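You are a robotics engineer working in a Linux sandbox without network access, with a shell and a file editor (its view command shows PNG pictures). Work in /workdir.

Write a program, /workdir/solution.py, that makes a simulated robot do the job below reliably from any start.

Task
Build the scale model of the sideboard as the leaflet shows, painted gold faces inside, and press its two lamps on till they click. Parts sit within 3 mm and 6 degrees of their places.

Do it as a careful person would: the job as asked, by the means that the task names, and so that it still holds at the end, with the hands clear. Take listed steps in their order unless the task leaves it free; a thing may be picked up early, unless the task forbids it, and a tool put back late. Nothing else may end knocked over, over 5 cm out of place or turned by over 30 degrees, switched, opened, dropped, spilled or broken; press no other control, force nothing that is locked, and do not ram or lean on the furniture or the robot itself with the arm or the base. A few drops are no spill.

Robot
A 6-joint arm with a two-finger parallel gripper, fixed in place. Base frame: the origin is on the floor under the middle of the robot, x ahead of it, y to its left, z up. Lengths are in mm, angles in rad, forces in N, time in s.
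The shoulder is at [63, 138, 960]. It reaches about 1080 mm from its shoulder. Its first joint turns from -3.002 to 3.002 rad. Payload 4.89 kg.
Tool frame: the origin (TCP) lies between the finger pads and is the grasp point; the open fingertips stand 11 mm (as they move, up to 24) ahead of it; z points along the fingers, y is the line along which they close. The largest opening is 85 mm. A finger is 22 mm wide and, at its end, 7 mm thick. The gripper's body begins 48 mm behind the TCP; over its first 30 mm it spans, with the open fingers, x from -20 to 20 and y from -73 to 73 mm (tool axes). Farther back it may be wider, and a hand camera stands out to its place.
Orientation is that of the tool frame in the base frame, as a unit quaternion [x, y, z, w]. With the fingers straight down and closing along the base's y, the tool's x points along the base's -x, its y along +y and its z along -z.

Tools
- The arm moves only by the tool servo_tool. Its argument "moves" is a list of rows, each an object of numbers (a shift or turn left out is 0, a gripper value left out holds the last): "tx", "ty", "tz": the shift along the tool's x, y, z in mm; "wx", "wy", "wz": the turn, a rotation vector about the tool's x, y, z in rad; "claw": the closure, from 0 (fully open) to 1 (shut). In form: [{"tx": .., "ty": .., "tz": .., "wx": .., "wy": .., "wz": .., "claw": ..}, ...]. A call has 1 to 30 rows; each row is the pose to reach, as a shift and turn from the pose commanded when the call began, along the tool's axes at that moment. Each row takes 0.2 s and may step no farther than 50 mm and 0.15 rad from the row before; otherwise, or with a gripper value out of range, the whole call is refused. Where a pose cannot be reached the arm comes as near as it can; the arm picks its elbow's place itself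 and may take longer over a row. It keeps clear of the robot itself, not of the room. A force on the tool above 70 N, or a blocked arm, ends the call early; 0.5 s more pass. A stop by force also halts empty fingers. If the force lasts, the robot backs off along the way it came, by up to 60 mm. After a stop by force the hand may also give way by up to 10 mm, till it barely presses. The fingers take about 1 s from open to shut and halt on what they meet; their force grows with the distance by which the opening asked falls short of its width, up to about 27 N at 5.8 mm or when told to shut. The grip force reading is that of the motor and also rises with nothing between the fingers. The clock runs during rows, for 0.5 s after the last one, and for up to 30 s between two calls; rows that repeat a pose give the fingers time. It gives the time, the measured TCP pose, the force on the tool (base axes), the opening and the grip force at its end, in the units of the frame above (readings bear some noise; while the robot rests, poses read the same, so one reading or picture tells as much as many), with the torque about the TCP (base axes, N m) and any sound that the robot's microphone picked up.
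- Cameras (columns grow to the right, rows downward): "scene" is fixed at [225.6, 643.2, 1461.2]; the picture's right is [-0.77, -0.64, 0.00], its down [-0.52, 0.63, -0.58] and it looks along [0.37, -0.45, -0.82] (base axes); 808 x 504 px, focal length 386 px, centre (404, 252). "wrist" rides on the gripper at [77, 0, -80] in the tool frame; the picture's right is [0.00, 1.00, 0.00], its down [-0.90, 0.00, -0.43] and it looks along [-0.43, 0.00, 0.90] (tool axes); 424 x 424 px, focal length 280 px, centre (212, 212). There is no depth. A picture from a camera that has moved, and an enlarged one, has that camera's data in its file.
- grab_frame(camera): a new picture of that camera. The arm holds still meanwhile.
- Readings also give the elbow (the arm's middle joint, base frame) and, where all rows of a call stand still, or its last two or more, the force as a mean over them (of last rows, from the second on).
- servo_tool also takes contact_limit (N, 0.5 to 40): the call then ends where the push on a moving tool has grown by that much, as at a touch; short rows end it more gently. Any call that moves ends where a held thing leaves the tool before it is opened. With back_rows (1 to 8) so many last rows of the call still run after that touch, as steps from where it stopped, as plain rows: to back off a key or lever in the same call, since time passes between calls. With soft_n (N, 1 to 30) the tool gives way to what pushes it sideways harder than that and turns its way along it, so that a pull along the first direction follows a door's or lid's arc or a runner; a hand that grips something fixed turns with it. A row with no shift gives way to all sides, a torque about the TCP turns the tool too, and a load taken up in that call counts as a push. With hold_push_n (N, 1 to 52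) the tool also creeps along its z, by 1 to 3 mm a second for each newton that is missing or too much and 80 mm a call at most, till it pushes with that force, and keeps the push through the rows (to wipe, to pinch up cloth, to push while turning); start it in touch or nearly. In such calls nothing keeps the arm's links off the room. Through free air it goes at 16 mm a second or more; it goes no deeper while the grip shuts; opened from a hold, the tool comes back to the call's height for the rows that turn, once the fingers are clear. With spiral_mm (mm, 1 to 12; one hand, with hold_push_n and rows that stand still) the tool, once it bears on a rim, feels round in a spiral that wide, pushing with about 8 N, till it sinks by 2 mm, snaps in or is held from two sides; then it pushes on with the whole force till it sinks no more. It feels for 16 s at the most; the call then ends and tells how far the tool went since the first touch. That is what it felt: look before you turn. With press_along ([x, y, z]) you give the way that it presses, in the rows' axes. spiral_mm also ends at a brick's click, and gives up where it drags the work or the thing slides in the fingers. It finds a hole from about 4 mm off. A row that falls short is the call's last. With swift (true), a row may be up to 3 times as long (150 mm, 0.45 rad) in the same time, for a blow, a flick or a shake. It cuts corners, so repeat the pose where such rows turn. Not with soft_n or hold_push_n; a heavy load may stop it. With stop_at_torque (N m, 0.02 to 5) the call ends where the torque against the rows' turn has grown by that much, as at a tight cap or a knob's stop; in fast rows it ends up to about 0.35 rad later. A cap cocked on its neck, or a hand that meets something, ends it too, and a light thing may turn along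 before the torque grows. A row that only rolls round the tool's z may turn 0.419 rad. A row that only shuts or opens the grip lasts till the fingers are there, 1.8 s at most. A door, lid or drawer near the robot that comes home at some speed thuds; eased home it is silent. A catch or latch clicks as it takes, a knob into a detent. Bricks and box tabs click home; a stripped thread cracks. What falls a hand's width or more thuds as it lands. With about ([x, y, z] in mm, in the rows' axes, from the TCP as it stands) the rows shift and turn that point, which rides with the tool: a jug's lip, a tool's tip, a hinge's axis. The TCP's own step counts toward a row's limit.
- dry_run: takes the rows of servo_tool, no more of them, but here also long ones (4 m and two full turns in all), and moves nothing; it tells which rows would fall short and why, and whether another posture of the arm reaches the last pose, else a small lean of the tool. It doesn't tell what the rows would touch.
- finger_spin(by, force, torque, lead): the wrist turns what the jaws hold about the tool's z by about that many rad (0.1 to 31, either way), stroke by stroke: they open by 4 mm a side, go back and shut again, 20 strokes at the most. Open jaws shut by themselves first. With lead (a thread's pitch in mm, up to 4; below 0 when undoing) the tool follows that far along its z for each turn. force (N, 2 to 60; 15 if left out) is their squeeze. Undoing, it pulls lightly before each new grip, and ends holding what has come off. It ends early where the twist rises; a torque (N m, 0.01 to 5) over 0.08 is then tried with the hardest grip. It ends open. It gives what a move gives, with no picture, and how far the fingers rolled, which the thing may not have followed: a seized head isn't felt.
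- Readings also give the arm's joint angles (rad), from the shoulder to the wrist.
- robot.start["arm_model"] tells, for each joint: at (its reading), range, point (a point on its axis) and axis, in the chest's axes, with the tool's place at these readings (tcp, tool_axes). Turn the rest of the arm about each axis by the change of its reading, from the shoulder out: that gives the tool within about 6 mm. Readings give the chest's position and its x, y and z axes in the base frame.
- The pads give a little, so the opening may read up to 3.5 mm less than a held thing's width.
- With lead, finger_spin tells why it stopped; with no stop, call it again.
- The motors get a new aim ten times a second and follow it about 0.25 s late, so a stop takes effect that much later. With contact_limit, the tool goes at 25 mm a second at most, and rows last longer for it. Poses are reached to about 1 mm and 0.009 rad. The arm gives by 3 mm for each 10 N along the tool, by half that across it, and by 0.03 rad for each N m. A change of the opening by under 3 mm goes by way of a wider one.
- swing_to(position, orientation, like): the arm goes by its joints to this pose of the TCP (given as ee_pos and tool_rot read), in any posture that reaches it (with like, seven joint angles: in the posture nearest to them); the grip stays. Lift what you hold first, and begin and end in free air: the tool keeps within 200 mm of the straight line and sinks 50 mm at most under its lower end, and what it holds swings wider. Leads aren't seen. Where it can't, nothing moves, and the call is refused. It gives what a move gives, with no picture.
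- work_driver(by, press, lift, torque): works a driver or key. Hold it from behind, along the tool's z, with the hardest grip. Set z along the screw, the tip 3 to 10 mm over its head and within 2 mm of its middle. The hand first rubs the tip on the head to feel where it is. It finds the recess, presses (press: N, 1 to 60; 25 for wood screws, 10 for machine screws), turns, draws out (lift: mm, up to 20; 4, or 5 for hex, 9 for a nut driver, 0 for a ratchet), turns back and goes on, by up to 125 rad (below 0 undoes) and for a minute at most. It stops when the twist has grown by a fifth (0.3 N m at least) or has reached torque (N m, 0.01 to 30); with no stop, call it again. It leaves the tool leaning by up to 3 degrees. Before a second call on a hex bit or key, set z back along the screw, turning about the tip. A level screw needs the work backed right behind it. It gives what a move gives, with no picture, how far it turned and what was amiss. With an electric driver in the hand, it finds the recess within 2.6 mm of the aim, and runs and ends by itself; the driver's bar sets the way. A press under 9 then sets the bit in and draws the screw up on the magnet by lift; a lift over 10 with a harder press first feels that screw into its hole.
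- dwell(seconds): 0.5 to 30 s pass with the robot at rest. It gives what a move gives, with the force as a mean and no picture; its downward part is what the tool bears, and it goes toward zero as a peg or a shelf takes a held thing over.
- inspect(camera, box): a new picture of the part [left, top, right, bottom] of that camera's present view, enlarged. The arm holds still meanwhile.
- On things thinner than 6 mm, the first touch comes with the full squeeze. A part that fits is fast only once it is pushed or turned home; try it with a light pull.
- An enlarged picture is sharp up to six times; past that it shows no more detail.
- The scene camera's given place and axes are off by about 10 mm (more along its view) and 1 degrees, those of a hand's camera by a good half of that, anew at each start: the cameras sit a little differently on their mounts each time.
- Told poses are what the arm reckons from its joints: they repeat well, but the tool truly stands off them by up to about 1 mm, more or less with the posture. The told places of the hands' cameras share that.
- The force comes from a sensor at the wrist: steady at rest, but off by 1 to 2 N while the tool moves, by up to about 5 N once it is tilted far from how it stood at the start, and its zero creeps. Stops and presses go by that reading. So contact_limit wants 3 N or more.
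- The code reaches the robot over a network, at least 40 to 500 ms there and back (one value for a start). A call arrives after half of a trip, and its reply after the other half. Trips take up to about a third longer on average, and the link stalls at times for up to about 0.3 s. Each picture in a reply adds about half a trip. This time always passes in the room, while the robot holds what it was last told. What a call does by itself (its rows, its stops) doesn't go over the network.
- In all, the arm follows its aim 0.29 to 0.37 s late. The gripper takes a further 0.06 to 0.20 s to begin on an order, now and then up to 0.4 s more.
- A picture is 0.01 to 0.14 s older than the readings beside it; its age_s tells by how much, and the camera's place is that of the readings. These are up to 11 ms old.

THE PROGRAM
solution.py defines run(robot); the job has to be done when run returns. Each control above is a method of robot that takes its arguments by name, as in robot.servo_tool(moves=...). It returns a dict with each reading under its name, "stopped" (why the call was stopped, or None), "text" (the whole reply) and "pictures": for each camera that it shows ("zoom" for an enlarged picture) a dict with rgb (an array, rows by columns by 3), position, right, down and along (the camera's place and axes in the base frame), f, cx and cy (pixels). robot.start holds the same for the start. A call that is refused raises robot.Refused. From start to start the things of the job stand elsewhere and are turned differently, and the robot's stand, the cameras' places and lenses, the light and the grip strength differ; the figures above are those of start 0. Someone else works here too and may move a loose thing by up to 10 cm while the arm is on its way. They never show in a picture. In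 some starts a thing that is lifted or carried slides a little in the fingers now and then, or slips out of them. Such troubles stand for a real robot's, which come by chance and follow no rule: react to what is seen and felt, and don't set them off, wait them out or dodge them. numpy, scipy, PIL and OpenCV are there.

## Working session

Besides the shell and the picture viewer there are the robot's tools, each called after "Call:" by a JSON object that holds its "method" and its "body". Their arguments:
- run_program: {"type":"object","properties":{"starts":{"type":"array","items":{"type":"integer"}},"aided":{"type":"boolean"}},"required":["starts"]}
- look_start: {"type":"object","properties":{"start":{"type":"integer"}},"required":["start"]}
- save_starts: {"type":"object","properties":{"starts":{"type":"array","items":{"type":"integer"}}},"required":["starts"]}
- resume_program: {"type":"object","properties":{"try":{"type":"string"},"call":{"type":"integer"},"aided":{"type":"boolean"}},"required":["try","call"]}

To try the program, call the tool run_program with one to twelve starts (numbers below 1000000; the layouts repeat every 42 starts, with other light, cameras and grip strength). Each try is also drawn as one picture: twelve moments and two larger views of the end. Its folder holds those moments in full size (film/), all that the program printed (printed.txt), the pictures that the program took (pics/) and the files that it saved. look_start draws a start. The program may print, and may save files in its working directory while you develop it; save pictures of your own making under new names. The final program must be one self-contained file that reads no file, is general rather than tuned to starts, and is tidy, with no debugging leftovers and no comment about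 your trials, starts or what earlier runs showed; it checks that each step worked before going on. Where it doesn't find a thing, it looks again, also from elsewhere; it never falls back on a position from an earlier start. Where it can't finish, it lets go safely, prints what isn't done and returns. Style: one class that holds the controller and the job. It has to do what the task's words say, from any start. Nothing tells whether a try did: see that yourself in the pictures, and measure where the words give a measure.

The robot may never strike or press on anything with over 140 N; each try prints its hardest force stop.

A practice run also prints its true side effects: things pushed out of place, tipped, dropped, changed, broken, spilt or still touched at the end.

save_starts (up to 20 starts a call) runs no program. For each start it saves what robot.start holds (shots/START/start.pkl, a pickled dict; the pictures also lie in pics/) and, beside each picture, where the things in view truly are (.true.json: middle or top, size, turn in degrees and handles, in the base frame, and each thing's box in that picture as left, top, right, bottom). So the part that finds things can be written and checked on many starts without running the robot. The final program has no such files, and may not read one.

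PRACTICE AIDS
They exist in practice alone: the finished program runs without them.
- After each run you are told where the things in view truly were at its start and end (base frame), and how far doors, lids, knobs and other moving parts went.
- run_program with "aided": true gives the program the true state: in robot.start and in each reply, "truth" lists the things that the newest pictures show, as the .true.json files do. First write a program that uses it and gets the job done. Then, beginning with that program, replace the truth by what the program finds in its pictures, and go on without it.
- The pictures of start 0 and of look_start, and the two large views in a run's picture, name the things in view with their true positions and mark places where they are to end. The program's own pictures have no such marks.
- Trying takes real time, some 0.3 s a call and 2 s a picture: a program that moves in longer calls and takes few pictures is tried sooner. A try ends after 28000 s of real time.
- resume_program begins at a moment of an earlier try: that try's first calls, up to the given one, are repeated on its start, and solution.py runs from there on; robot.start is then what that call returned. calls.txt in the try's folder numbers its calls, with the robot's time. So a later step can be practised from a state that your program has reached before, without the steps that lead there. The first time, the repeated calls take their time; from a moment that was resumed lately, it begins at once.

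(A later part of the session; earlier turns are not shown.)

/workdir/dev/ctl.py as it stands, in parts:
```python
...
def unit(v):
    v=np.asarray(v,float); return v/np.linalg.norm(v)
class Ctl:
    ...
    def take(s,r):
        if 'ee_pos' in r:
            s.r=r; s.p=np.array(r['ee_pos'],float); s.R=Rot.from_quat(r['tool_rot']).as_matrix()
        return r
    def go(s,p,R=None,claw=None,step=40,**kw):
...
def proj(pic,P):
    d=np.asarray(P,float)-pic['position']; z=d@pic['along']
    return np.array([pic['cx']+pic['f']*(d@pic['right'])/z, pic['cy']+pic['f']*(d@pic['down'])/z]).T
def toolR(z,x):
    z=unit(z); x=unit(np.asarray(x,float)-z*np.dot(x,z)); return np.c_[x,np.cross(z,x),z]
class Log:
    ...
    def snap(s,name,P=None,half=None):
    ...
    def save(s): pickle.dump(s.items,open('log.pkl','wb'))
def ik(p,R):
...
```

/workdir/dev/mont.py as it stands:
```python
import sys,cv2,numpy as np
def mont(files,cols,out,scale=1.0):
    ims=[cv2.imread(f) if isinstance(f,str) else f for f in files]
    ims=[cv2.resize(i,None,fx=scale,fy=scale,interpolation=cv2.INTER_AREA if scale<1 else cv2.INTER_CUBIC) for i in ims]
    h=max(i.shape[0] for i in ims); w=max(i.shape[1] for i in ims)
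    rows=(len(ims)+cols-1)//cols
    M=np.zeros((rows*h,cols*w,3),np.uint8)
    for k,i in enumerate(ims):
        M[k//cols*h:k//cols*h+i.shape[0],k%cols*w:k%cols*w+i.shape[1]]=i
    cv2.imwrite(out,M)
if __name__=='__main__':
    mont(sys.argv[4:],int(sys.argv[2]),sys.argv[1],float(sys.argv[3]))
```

View /tmp/m.png

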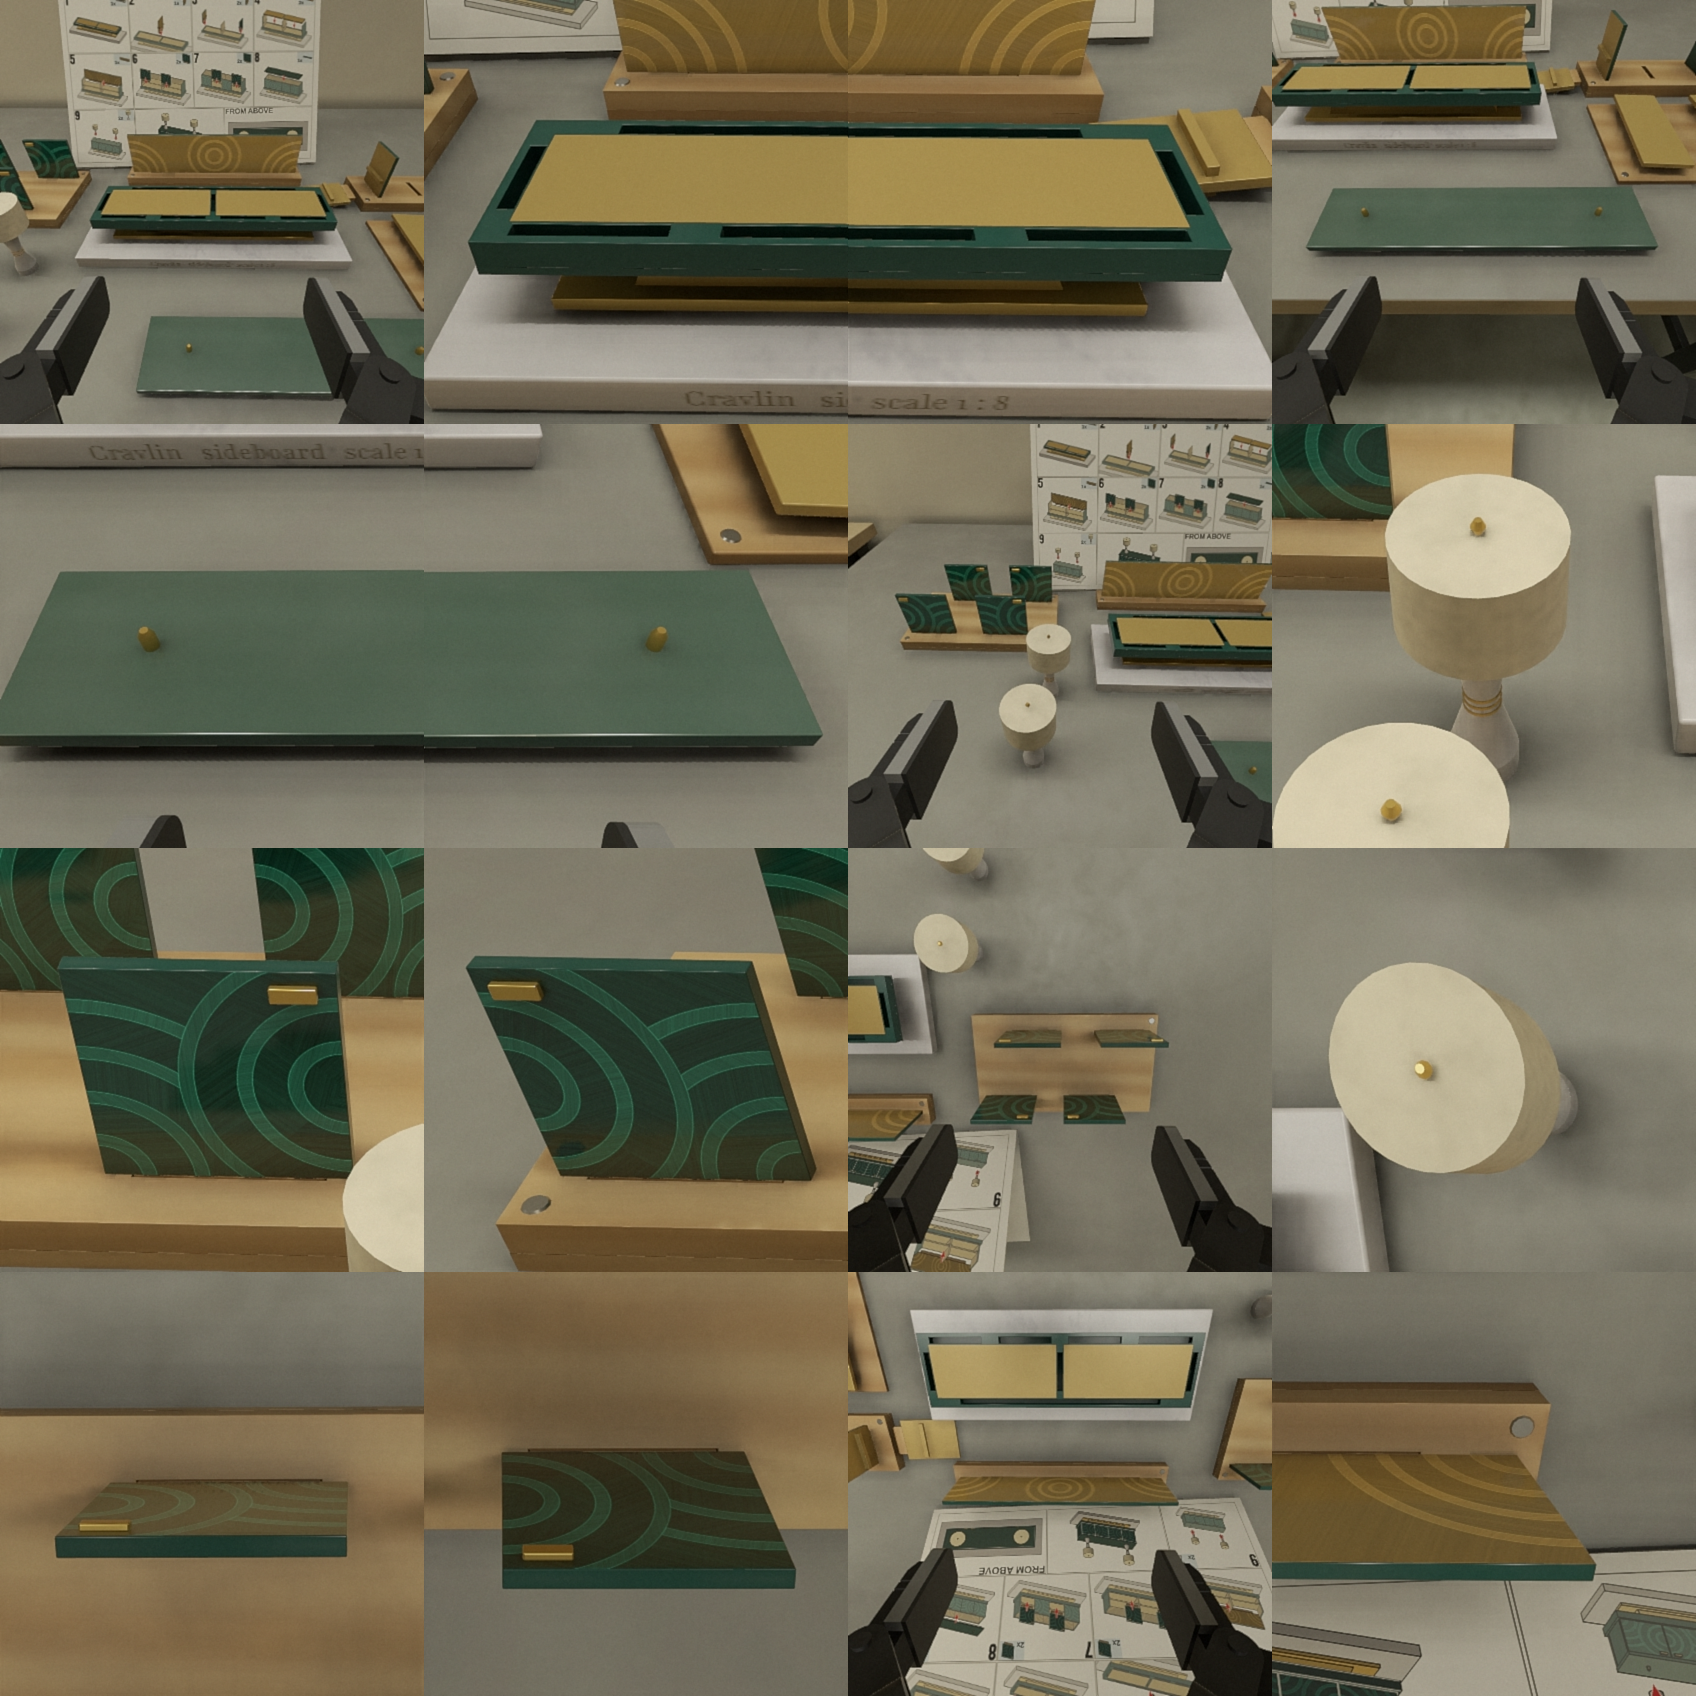

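```bash
cd /workdir
cat > dev/meas.py <<'EOF'
import sys,pickle,cv2; sys.path.insert(0,'/workdir/dev')
from ctl import *
from scipy.ndimage import map_coordinates,gaussian_filter
from scipy.optimize import least_squares
from mont import mont
np.set_printoptions(precision=2,suppress=True,linewidth=150)
def camfix(pic,cal):
    C=np.c_[pic['right'],pic['down'],pic['along']]; C=Rot.from_matrix(C).as_matrix()
    return pic['position']+C@cal[:3], C@Rot.from_rotvec(cal[3:6]/300).as_matrix()
def pr(pic,cal,P):
    o,C=camfix(pic,cal); d=(P-o)@C
    return np.c_[pic['cx']+pic['f']*d[:,0]/d[:,2],pic['cy']+pic['f']*d[:,1]/d[:,2]]
def rect(u0,u1,v0,v1,z):
    c=np.array([[u0,v0,z],[u1,v0,z],[u1,v1,z],[u0,v1,z]],float); return [(c[i],c[(i+1)%4]) for i in range(4)]
def samples(segs,n=14):
    t=np.linspace(.08,.92,n)[:,None]
    P=np.concatenate([a+(b-a)*t for a,b in segs]); D=np.concatenate([np.tile(unit(b-a),(n,1)) for a,b in segs]); return P,D
def measure(pic,cal,P,D,L):
    im=gaussian_filter(pic['rgb'].astype(float),(0.8,0.8,0))
    x=pr(pic,cal,P); t=pr(pic,cal,P+D)-x; t/=np.linalg.norm(t,axis=1)[:,None]; n=np.c_[-t[:,1],t[:,0]]
    s=np.arange(-L-1,L+1.01,0.25)
    prof=0
    for a in (-2,0,2):
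        q=x[:,None]+n[:,None]*s[None,:,None]+a*t[:,None]
        prof=prof+np.stack([map_coordinates(im[...,c],[q[...,1]-OFF,q[...,0]-OFF],order=1,mode='nearest') for c in range(3)],-1)/3
    g=np.linalg.norm(prof[:,4:]-prof[:,:-4],axis=2); ss=s[2:-2]
    k=np.argmax(g*np.exp(-.5*(ss/L)**2),1); k0=k.copy()
    for _ in range(6):
        k=np.clip(k,1,len(ss)-2); i=np.arange(len(k)); k=k+(g[i,k+1]>g[i,k])-1*((g[i,k-1]>g[i,k])&(g[i,k-1]>g[i,k+1]))
    k=np.clip(k,2,len(ss)-3)
    a,b,c=g[i,k-2],g[i,k],g[i,k+2]
    off=ss[k]+0.5*np.clip(0.5*(a-c)/np.minimum(a-2*b+c,-1e-6),-1,1)
    ok=(b>5)&(x>L+3).all(1)&(x<424-L-3).all(1)&(np.abs(off)<L)
    return x+n*off[:,None],n,ok
OFF=0.5
def fit(views,model,par,free,cal,freecal,Ls=(8,5,3,2,2),n=14):
    par=dict(par); cal=np.array(cal,float)
    for L in Ls:
        obs=[]
        for v in views:
            segs=model(par,v); P,D=samples(segs,n)
            obs.append(measure(v['pic'],cal,P,D,max(1.5,L*v['pic']['f']/900)))
        def unpack(x):
            p=dict(par); p.update(zip(free,x[:len(free)])); return p,(x[len(free):] if freecal else cal)
        def res(x):
            p,c=unpack(x); out=[]
            for v,(m,nn,ok) in zip(views,obs):
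                P,D=samples(model(p,v),n); out.append((((pr(v['pic'],c,P)-m)*nn).sum(1))[ok])
            return np.concatenate(out)
        x0=np.r_[[par[k] for k in free],cal if freecal else []]
        r=least_squares(res,x0,loss='cauchy',f_scale=max(0.4,L/5))
        par,cal=unpack(r.x)
    print('rms',np.median(np.abs(r.fun))*1.48,'n',len(r.fun),{k:round(float(par[k]),2) for k in free},'cal',cal)
    return par,cal
def draw(v,cal,segs,S=2):
    im=cv2.resize(v['pic']['rgb'][...,::-1],None,fx=S,fy=S,interpolation=cv2.INTER_CUBIC)
    for a,b in segs:
        x=pr(v['pic'],cal,np.array([a,b]))*S-0.5
        if np.abs(x).max()<2e4: cv2.line(im,tuple((x[0]*16).astype(int)),tuple((x[1]*16).astype(int)),(255,0,255),1,cv2.LINE_AA,4)
    return im
def place(segs,o,yaw):
    R=Rot.from_euler('z',yaw,degrees=True).as_matrix(); return [(o+R@a,o+R@b) for a,b in segs]
def load(r): return pickle.load(open(f'/workdir/runs/{r}/log.pkl','rb'))
EOF
cat > dev/m1.py <<'EOF'
from meas import *
A=load('005_start0'); B=load('006_start0')
views=A[:7]+[A[8]]+B[:4]+[B[14]]
def floor(p,v):
    s=rect(p['f0'],p['f1'],-p['fw'],p['fw'],0)+rect(-p['f1'],-p['f0'],-p['fw'],p['fw'],0)
    return place(s,np.array([p['x'],p['y'],p['z']]),p['yaw'])
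par=dict(x=640,y=414,z=792,yaw=-45,f0=3.5,f1=124,fw=24)
par,cal=fit(views,floor,par,list(par),np.zeros(6),True,Ls=(25,15,8,5,3,2))
def full(p,v):
    z=p['zf']
    s=rect(-p['L'],p['L'],-p['W'],p['W'],z)
    s+=rect(-p['sw'],p['sw'],-p['sl'],p['sl'],z)
    for k in (-1,1):
        s+=rect(k*p['eu']-p['sw'],k*p['eu']+p['sw'],-p['sl'],p['sl'],z)
        for d in ('d1','d2'): s+=rect(k*p[d]-p['dl'],k*p[d]+p['dl'],-p['dv']-p['sw'],-p['dv']+p['sw'],z)
    s+=rect(-p['bl'],p['bl'],p['bv']-p['sw'],p['bv']+p['sw'],z)
    s+=rect(-p['ml'],p['ml'],-p['mw'],p['mw'],p['zm'])
    return place(s,np.array([p['x'],p['y'],p['z']]),p['yaw'])
q=dict(zf=-0.5,L=134,W=34,sw=3,sl=17.7,eu=127.5,d1=32,d2=97,dl=25,dv=27.7,bl=101,bv=27.7,ml=150,mw=55,zm=-36)
par.update(q)
par,cal=fit(views,full,par,list(q),cal,False,Ls=(6,4,3,2))
pickle.dump((par,cal),open('/tmp/cal0.pkl','wb'))
mont([draw(v,cal,floor(par,v)+full(par,v)) for v in (A[1],A[3],A[6],B[1])],2,'/tmp/m.png')
EOF
cd dev; python3 m1.py
```

```text
rms 0.5501606107995117 n 637 {'x': 639.33, 'y': 410.83, 'z': 791.81, 'yaw': -44.98, 'f0': 3.67, 'f1': 125.12, 'fw': 27.0} cal [-12.44  -4.88  -5.98  -2.3   13.75  -1.02]
rms 0.7007474617512879 n 2067 {'zf': -1.26, 'L': 134.74, 'W': 34.04, 'sw': 2.98, 'sl': 17.07, 'eu': 128.68, 'd1': 31.94, 'd2': 96.49, 'dl': 24.29, 'dv': 27.61, 'bl': 103.13, 'bv': 24.75, 'ml': 150.5, 'mw': 58.33, 'zm': -35.38} cal [-12.44  -4.88  -5.98  -2.3   13.75  -1.02]
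```

View /tmp/m.png

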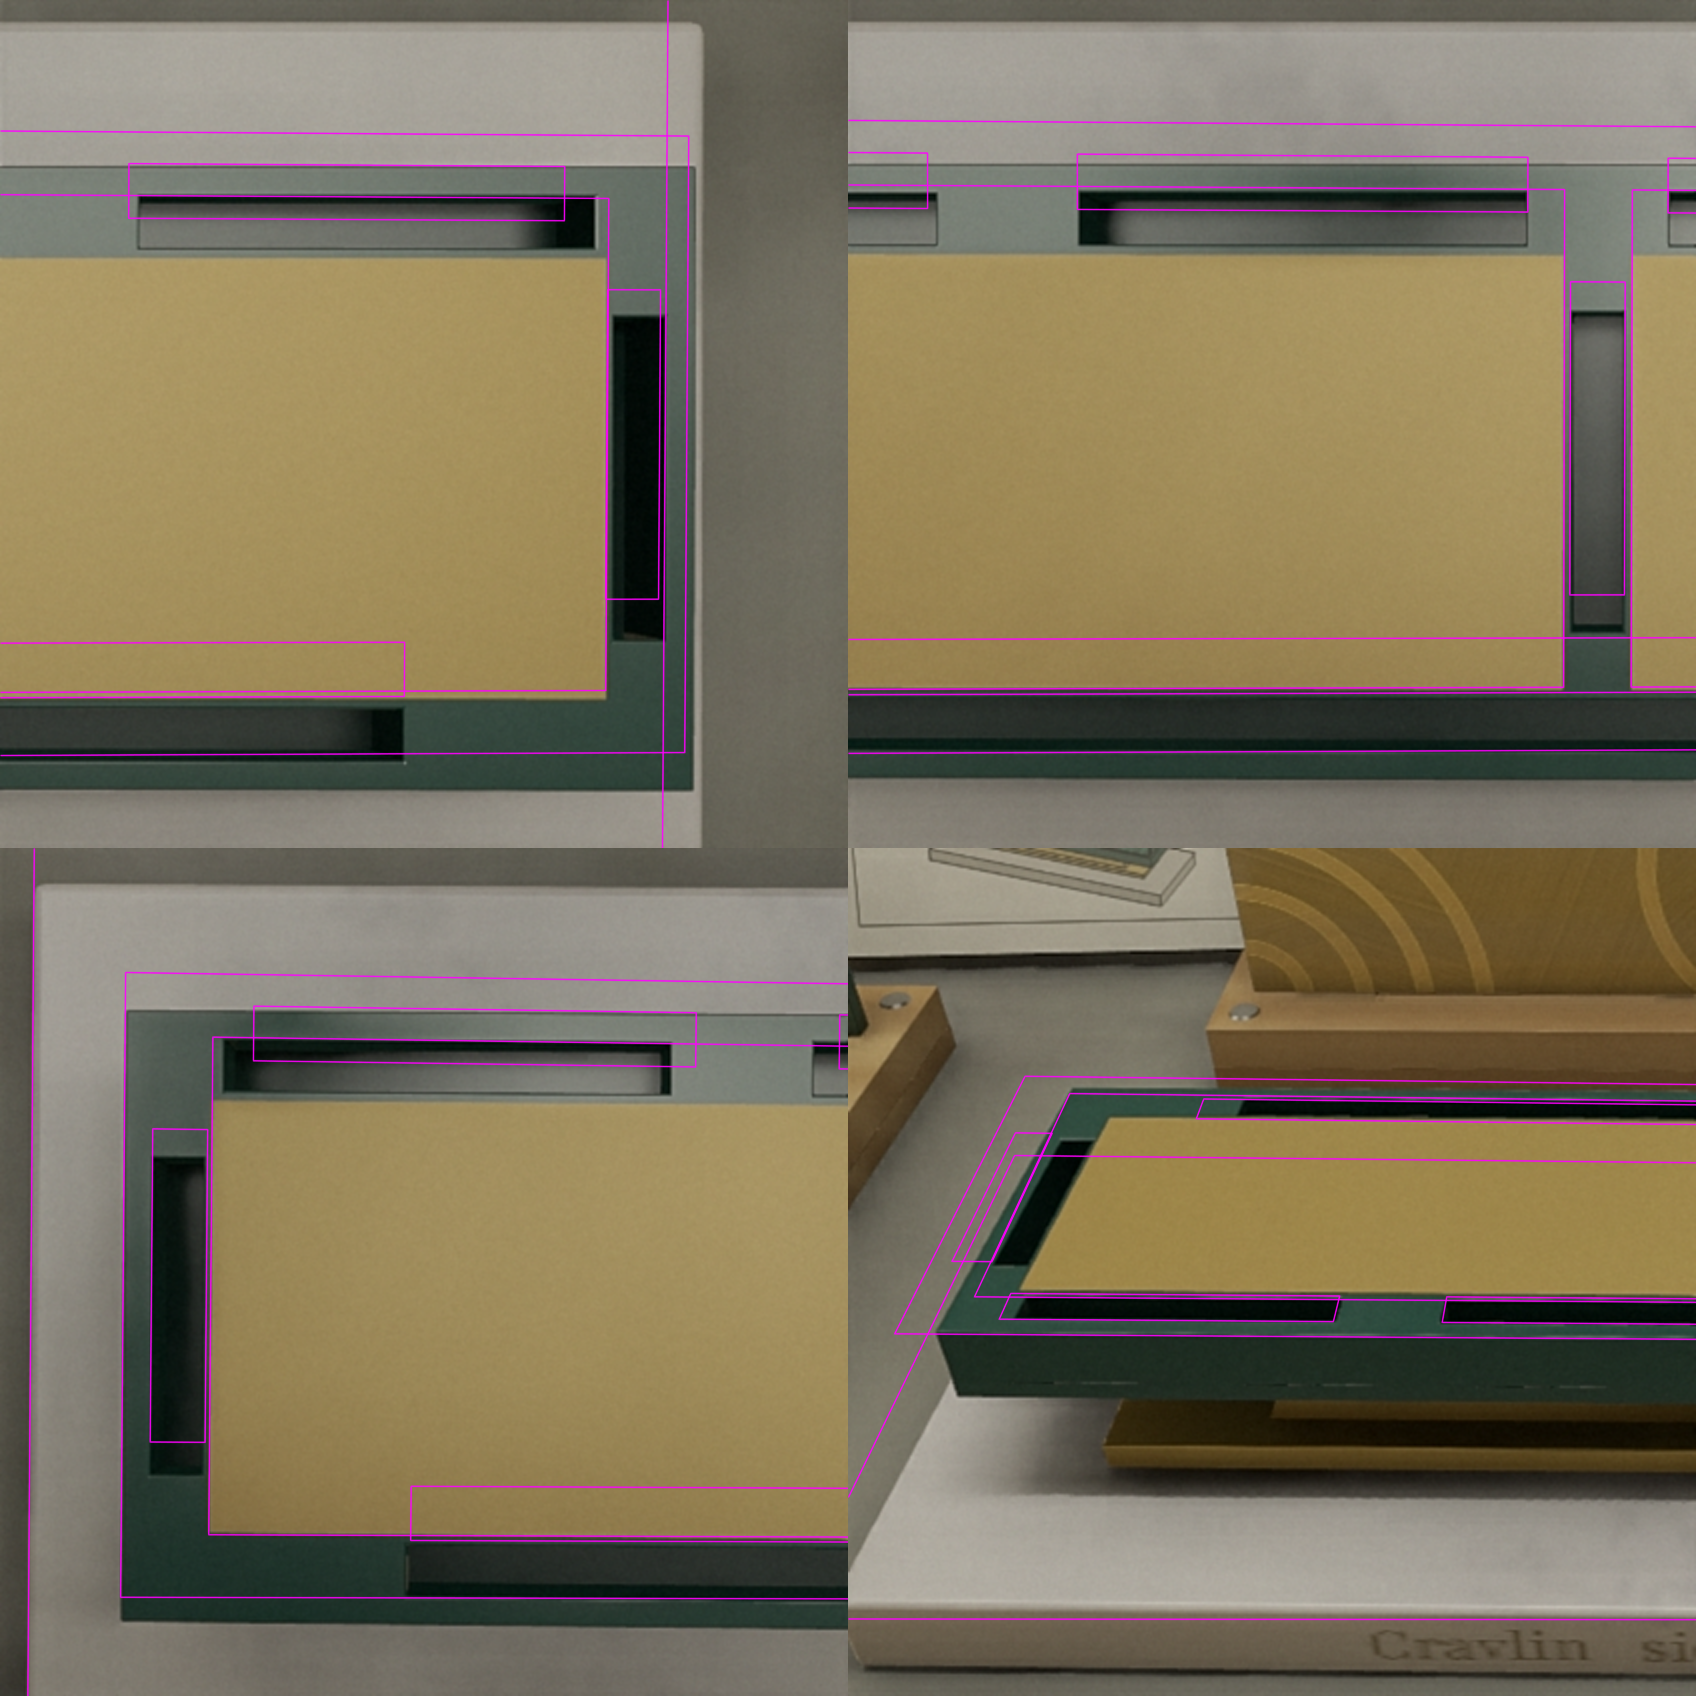

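```bash
cd /workdir/dev; python3 - <<'EOF'
s=open('meas.py').read()
s=s.replace("im=gaussian_filter(pic['rgb'].astype(float),(0.8,0.8,0))","im=gaussian_filter(pic['rgb'].astype(float),(0.8,0.8,0))\n    if FEAT[0]=='gold': im=np.repeat((im[...,0]-im[...,2])[...,None],3,2)")
s=s.replace("OFF=0.5","OFF=0.5; FEAT=['']")
open('meas.py','w').write(s)
s=open('m1.py').read()
s=s.replace("par,cal=fit(views,floor,par,list(par),np.zeros(6),True,Ls=(25,15,8,5,3,2))","FEAT[0]='gold'\npar,cal=fit(views,floor,par,list(par),np.zeros(6),True,Ls=(25,15,8,5,3,2))\nFEAT[0]=''")
s=s.replace("d2=97,dl=25,dv=27.7,bl=101,bv=27.7","d2=99,dl=25,dv=28.5,bl=103,bv=28.5").replace("Ls=(6,4,3,2)","Ls=(4,3,2,2)")
open('m1.py','w').write(s)
EOF
python3 m1.py
```

```text
rms 0.31833372745638977 n 816 {'x': 639.53, 'y': 412.64, 'z': 792.28, 'yaw': -45.0, 'f0': 3.61, 'f1': 121.89, 'fw': 23.61} cal [ 3.27 -5.69 -6.41 -0.66 -2.64 -0.69]
rms 0.4942829975550039 n 3235 {'zf': -0.47, 'L': 133.12, 'W': 33.5, 'sw': 3.01, 'sl': 17.4, 'eu': 128.52, 'd1': 32.06, 'd2': 96.31, 'dl': 24.47, 'dv': 27.39, 'bl': 102.58, 'bv': 27.35, 'ml': 149.92, 'mw': 54.84, 'zm': -37.24} cal [ 3.27 -5.69 -6.41 -0.66 -2.64 -0.69]
```

View /tmp/m.png

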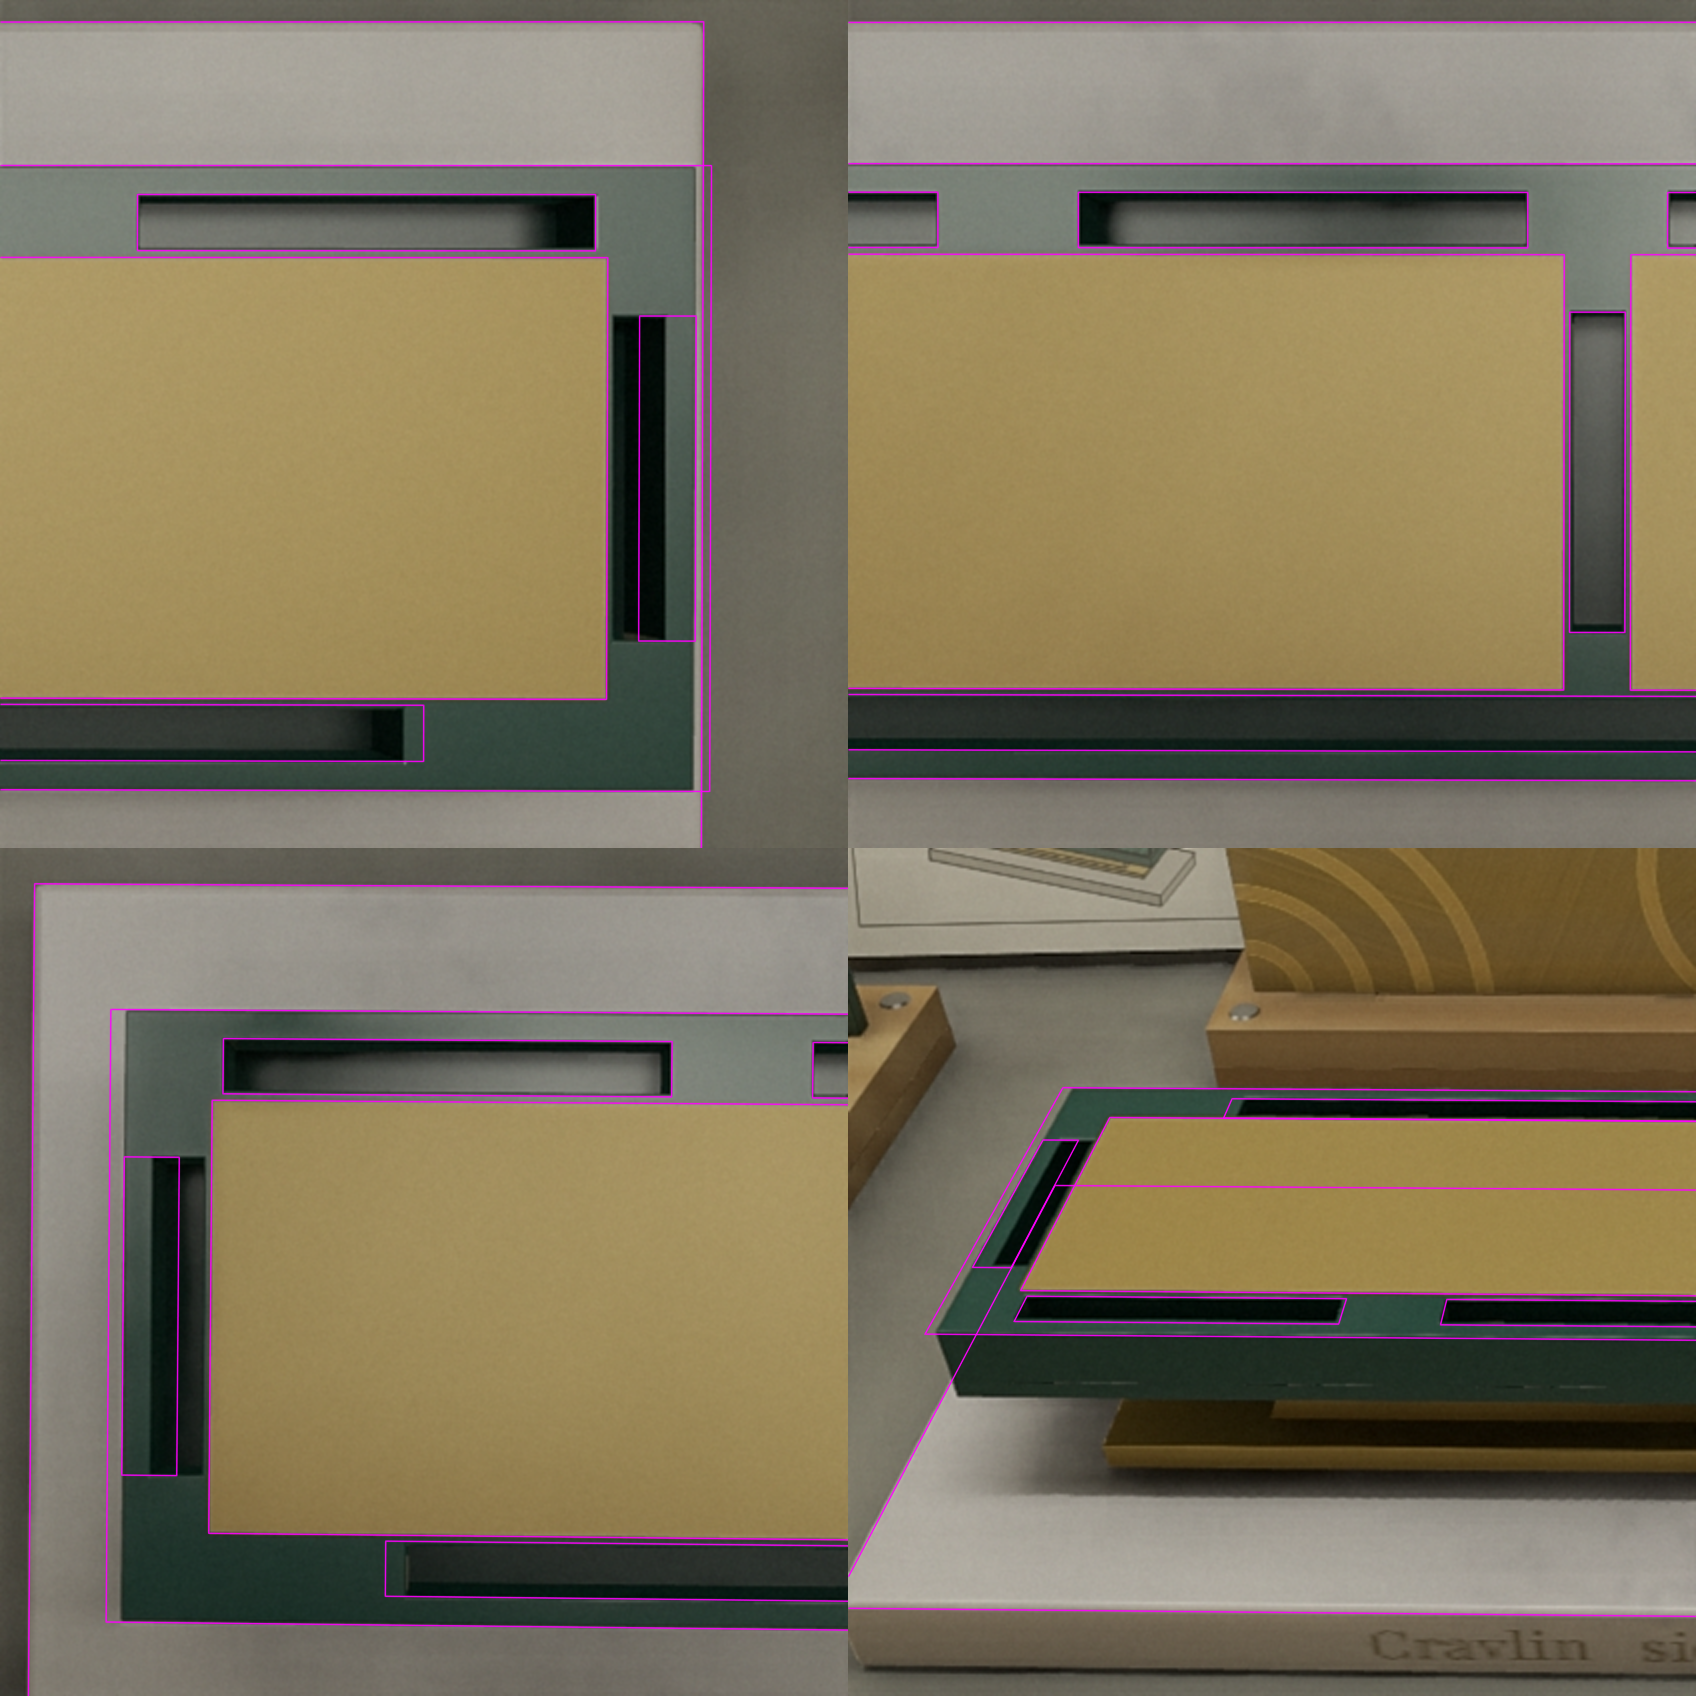

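```bash
cd /workdir/dev; sed -i 's/L=134,W=34/L=131.5,W=33.5/; s/eu=127.5/eu=125.5/; s/d2=99,dl=25,dv=28.5,bl=103,bv=28.5/d2=96.3,dl=24.5,dv=27.4,bl=100.5,bv=27.4/' m1.py; python3 m1.py; cat > m2.py <<'EOF'
from meas import *
A=load('005_start0'); B=load('006_start0')
bp,cal=pickle.load(open('/tmp/cal0.pkl','rb'))
O=np.array([bp['x'],bp['y'],740.]); Rb=Rot.from_euler('z',bp['yaw'],degrees=True).as_matrix()
def back(v,x,y,z=None,vv=None,uu=None):
    o,C=camfix(v['pic'],cal); p=v['pic']; d=Rb.T@C@np.array([(x-p['cx'])/p['f'],(y-p['cy'])/p['f'],1]); o=Rb.T@(o-O)
    k,val=(2,z) if z is not None else (1,vv) if vv is not None else (0,uu)
    return o+d*(val-o[k])/d[k]
def T(segs,u,v,z,rot=(0,0,0)):
    R=Rb@Rot.from_euler('ZYX',rot,degrees=True).as_matrix(); o=O+Rb@[u,v,z]
    return [(o+R@a,o+R@b) for a,b in segs]
def poly(pts,close=True):
    pts=np.array(pts,float); return [(pts[i],pts[(i+1)%len(pts)]) for i in range(len(pts)-(not close))]
out=[]
# divider, local x along its height (top at 0, tab at +72), z normal
def div(p,v):
    s=rect(0,p['h'],-p['w'],p['w'],2.5)+poly([(p['h'],-p['tw'],2.5),(p['H']-p['c'],-p['tw'],2.5),(p['H'],-p['tw']+p['c'],p['tz']),(p['H'],p['tw']-p['c'],p['tz']),(p['H']-p['c'],p['tw'],2.5),(p['h'],p['tw'],2.5)],False)
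    s+=rect(p['l0'],p['l1'],-p['lw'],p['lw'],p['lz'])
    return T(s,p['u'],p['v'],p['z'],(p['a'],p['b'],p['r']))
if __name__=='__main__':
    p=dict(u=128,v=82,z=2.5,a=-1,b=-8,r=0,h=62,w=24.3,tw=17,H=72,c=1.5,tz=2.5,l0=36,l1=41,lw=21,lz=7.5)
    vs=[A[7],A[15]]
    p,_=fit(vs,div,p,['u','v','z','a','b'],cal,False,Ls=(10,6,4,3))
    p,_=fit(vs,div,p,[k for k in p if k not in('tz','c')],cal,False,Ls=(5,3,2,2))
    out+=[draw(v,cal,div(p,v)) for v in vs]
    def top(p,v):
        s=rect(-p['L'],p['L'],-p['W'],p['W'],0)
        return T(s,p['u'],p['v'],p['z'],(p['a'],0,0))
    vs=[B[4],B[5],A[0],A[8],B[3]]
    p=dict(u=75,v=-151,z=11,a=0,L=129,W=30)
    p,_=fit(vs,top,p,list(p),cal,False,Ls=(10,6,4,3,2))
    out+=[draw(v,cal,top(p,v)) for v in vs[:2]]
    print('peg foot',back(B[4],149.5,221,z=p['z']),back(B[5],233,221,z=p['z']))
    print('peg top',back(B[4],145,207,vv=p['v']),back(B[5],237,207,vv=p['v']))
    print('slab bottom',back(B[4],200,321,vv=p['v']-30))
    mont(out,2,'/tmp/m.png')
    print('shelf board',[back(A[9],*q,z=6) for q in ((111,109),(307,110),(293,238),(127,238))])
    print('shelf board',[back(A[10],*q,z=6) for q in ((343,49),(307,373))],[back(A[13],*q,z=6) for q in ((73,368),)])
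    print('end rack',[back(A[9],*q,z=16) for q in ((131,263),(289,263),(281,315),(138,315))],back(A[11],275,76,z=16),back(A[11],253,262,z=16))
    print('door rack',[back(B[10],*q,z=16) for q in ((124,167),(310,167),(302,263),(131,262))])
    print('long rack',[back(B[14],*q,z=16) for q in ((107,194),(319,194))],back(B[15],277,131,z=16),back(B[1],182,91,z=16),back(B[2],254,92,z=16))
EOF
python3 m2.py
```

```text
rms 0.31833372745638977 n 816 {'x': 639.53, 'y': 412.64, 'z': 792.28, 'yaw': -45.0, 'f0': 3.61, 'f1': 121.89, 'fw': 23.61} cal [ 3.27 -5.69 -6.41 -0.66 -2.64 -0.69]
rms 0.48457775765135247 n 3920 {'zf': -0.51, 'L': 131.53, 'W': 33.51, 'sw': 3.01, 'sl': 17.41, 'eu': 125.42, 'd1': 32.06, 'd2': 96.27, 'dl': 24.46, 'dv': 27.38, 'bl': 100.44, 'bv': 27.36, 'ml': 149.92, 'mw': 54.84, 'zm': -37.24} cal [ 3.27 -5.69 -6.41 -0.66 -2.64 -0.69]
rms 1.415712345887988 n 336 {'u': 128.9, 'v': 82.36, 'z': 1.72, 'a': -0.86, 'b': -7.39} cal [ 3.27 -5.69 -6.41 -0.66 -2.64 -0.69]
rms 0.28096199309238273 n 265 {'u': 128.84, 'v': 82.51, 'z': 1.82, 'a': -0.92, 'b': -6.91, 'r': 0.18, 'h': 62.36, 'w': 24.46, 'tw': 17.7, 'H': 72.09, 'l0': 36.15, 'l1': 40.75, 'lw': 20.85, 'lz': 7.97} cal [ 3.27 -5.69 -6.41 -0.66 -2.64 -0.69]
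rms 0.32985878227680837 n 195 {'u': 74.55, 'v': -150.34, 'z': 13.85, 'a': 0.19, 'L': 128.94, 'W': 29.85} cal [ 3.27 -5.69 -6.41 -0.66 -2.64 -0.69]
peg foot [ -18.6  -150.14   13.85] [ 167.56 -149.41   13.85]
peg top [ -17.57 -150.34   20.51] [ 166.09 -150.34   21.36]
slab bottom [   1.38 -180.34    8.72]
shelf board [array([ 378.61, -105.3 ,    6.  ]), array([ 201.97, -104.76,    6.  ]), array([200.9 ,  23.53,   6.  ]), array([378.24,  24.27,   6.  ])]
shelf board [array([ 201.17, -105.31,    6.  ]), array([200.21,  23.22,   6.  ])] [array([200.19,  24.83,   6.  ])]
end rack [array([373.76,  49.  ,  16.  ]), array([205.17,  48.19,  16.  ]), array([207.38, 117.57,  16.  ]), array([372.83, 118.59,  16.  ])] [205.46  49.54  16.  ] [205.56 118.79  16.  ]
door rack [array([-201.03,    9.51,   16.  ]), array([-409.6 ,   10.34,   16.  ]), array([-411.08,  129.01,   16.  ]), array([-198.37,  127.59,   16.  ])]
long rack [array([132.49, 112.58,  16.  ]), array([-132.38,  110.95,   16.  ])] [-134.26  111.3    16.  ] [-133.02  111.25   16.  ] [134.54 113.54  16.  ]
```

View /tmp/m.png

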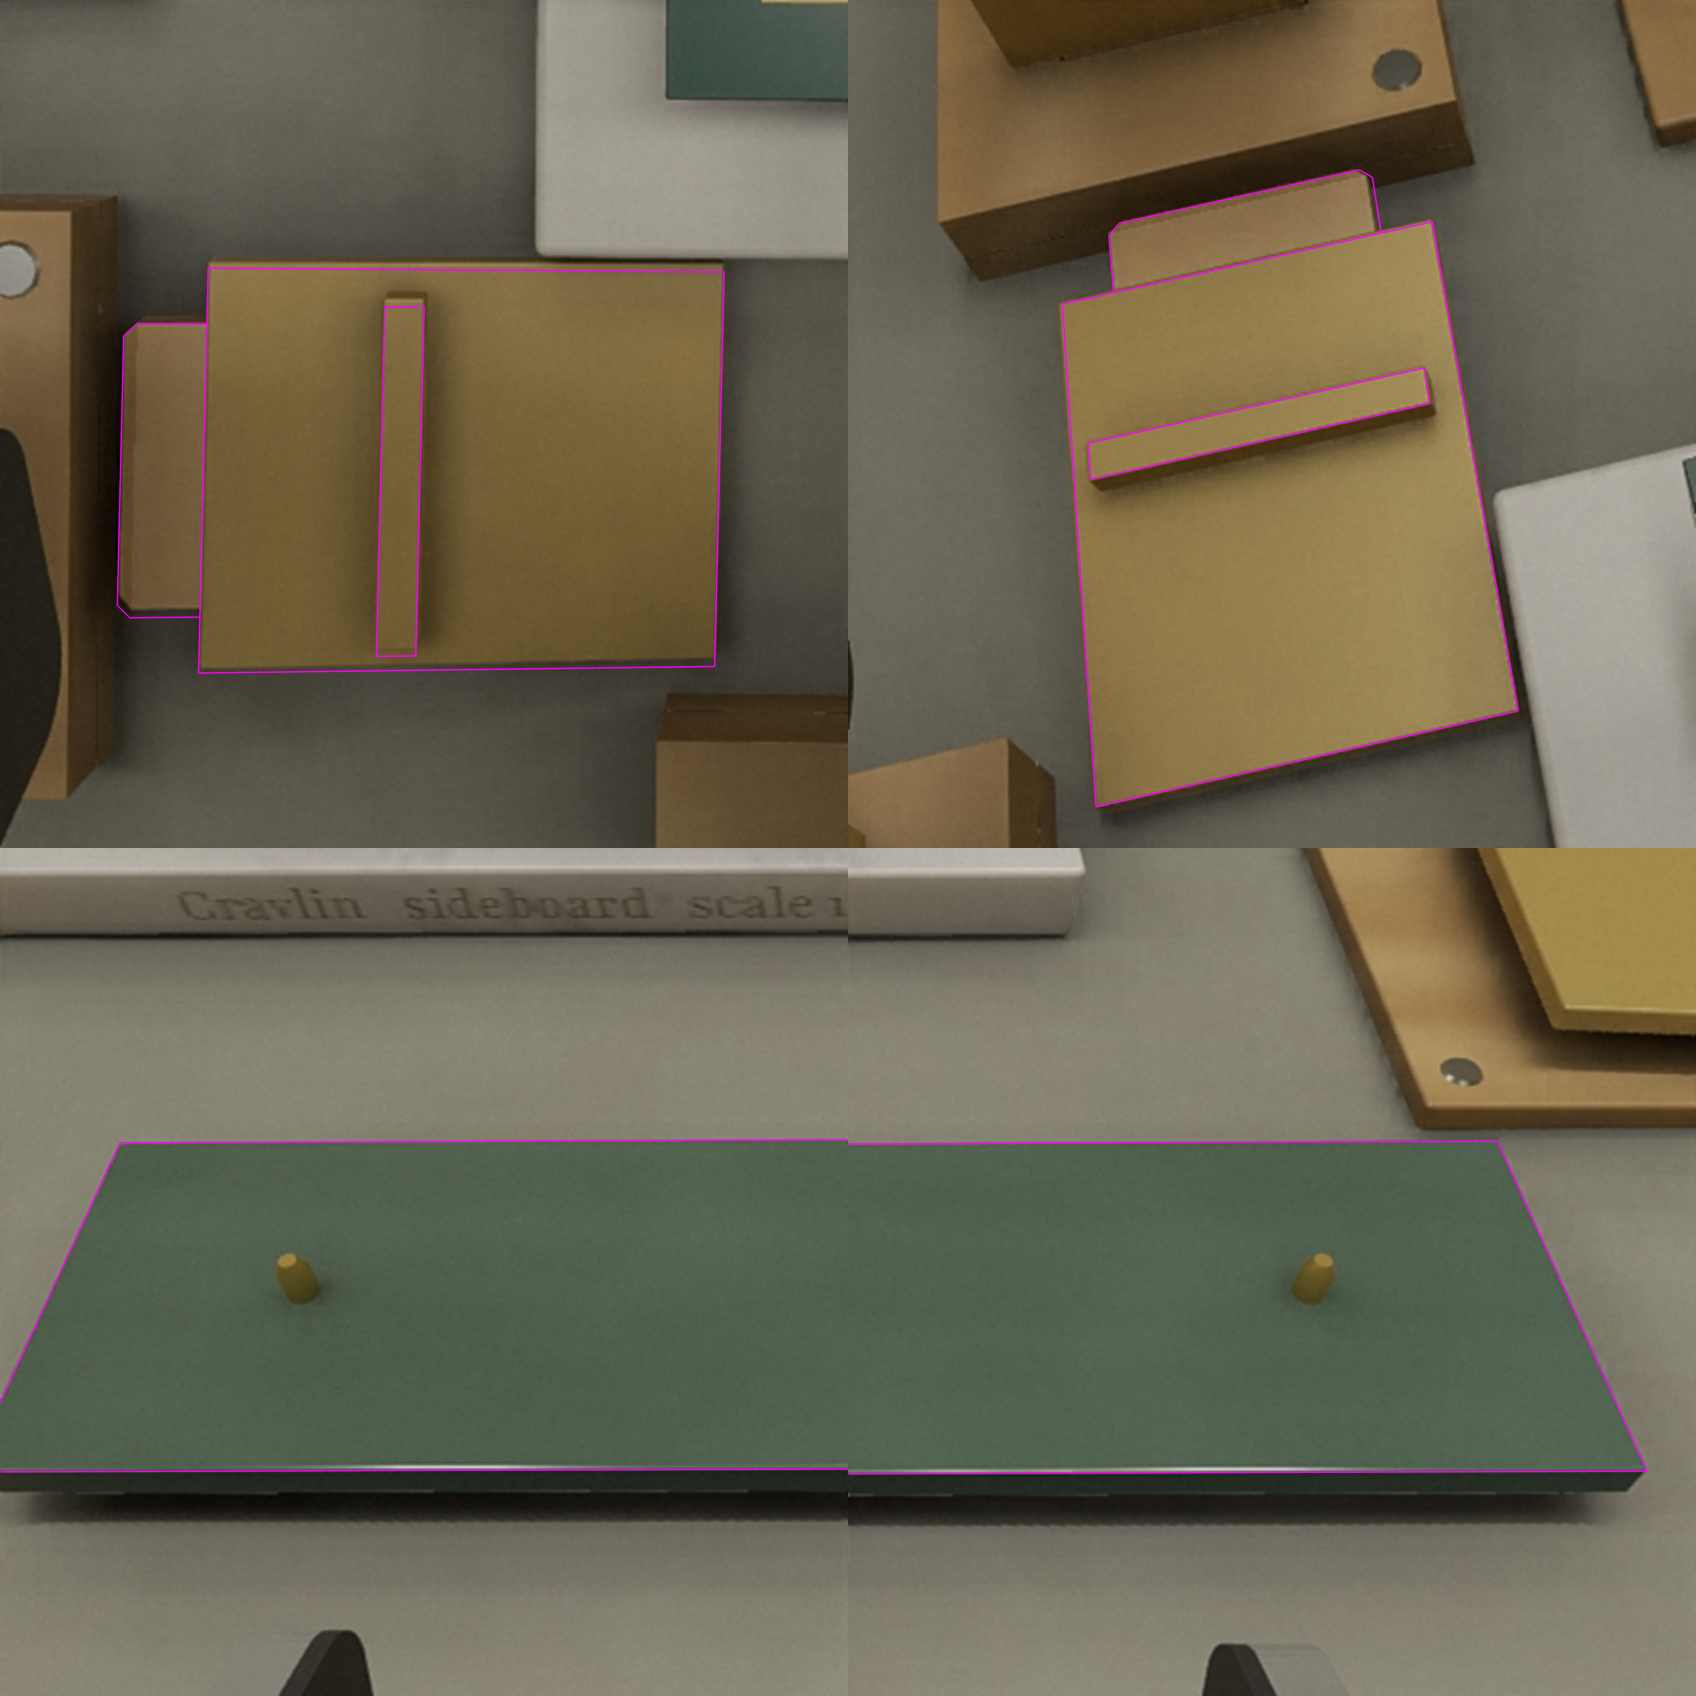

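```bash
cd /workdir
cat > dev/e4.py <<'EOF'
def run(robot):
    np.set_printoptions(precision=2,suppress=True)
    c=Ctl(robot); L=Log(c)
    O=np.array([639.5,412.6,740.])
    def W(u,v,z): return O+U*u+V*v+Z*z
    def rep(tag,p,R): print(tag,'t',c.r['t'],'err',c.p-p,'rot mrad',1000*Rot.from_matrix(c.R@R.T).as_rotvec(),'F',c.r['force'],'w',c.r['width'],c.r['grip_force'],c.r['stopped'])
    R=toolR(-Z,-V); p=W(0,0,250)
    for i in range(4): c.go(p,R); rep('big',p,R)
    c.take(robot.dwell(seconds=1)); rep('dwell',p,R)
    for d in (0.3,0.3,0.3,-0.3,-0.3,-0.3,1,-1,3,-3):
        a=c.p.copy(); c.take(robot.servo_tool(moves=[{'ty':d}])); print('ty',d,c.R.T@(c.p-a))
    for d in (0.003,0.003,-0.003,-0.003,.01,-.01):
        a=c.R.copy(); c.take(robot.servo_tool(moves=[{'wz':d}])); print('wz',d,1000*Rot.from_matrix(a.T@c.R).as_rotvec())
    def sc(name,half=130):
        pic=robot.start['pictures']['scene']; P=c.p-c.R[:,2]*60; x,y=proj(pic,P); h=half*pic['f']/((P-pic['position'])@pic['along'])
        z=robot.inspect(camera='scene',box=[int(x-h*1.6),int(y-h),int(x+h*1.6),int(y+h)])['pictures']['zoom']
        L.items.append(dict(name=name,pic=z,p=c.p.copy(),R=c.R.copy(),width=c.r['width']))
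        import cv2; cv2.imwrite(f'v{len(L.items):02d}_{name}.png',z['rgb'][...,::-1])
    cam=robot.start['pictures']['scene']['position']
    p=W(80,-40,260); view=unit(p-cam); z=unit(-Z-view*(-Z@view))
    R=toolR(z,-view)
    c.go(p,R); c.go(p,R); rep('pose',p,R); sc('open')
    for cl in (0.2,0.4,0.6,0.8,0.9,1.0):
        c.take(robot.servo_tool(moves=[{'claw':cl}])); print('claw',cl,c.r['t'],c.r['width'],c.r['grip_force'])
        if cl in (0.4,0.8): sc('c%g'%cl)
    L.snap('closed')
    R=toolR(z,np.cross(view,z)); c.go(p,R); rep('pose',p,R); sc('side')
    L.save()
EOF
cat dev/ctl.py dev/e4.py > solution.py
```

```text
(no output)
```

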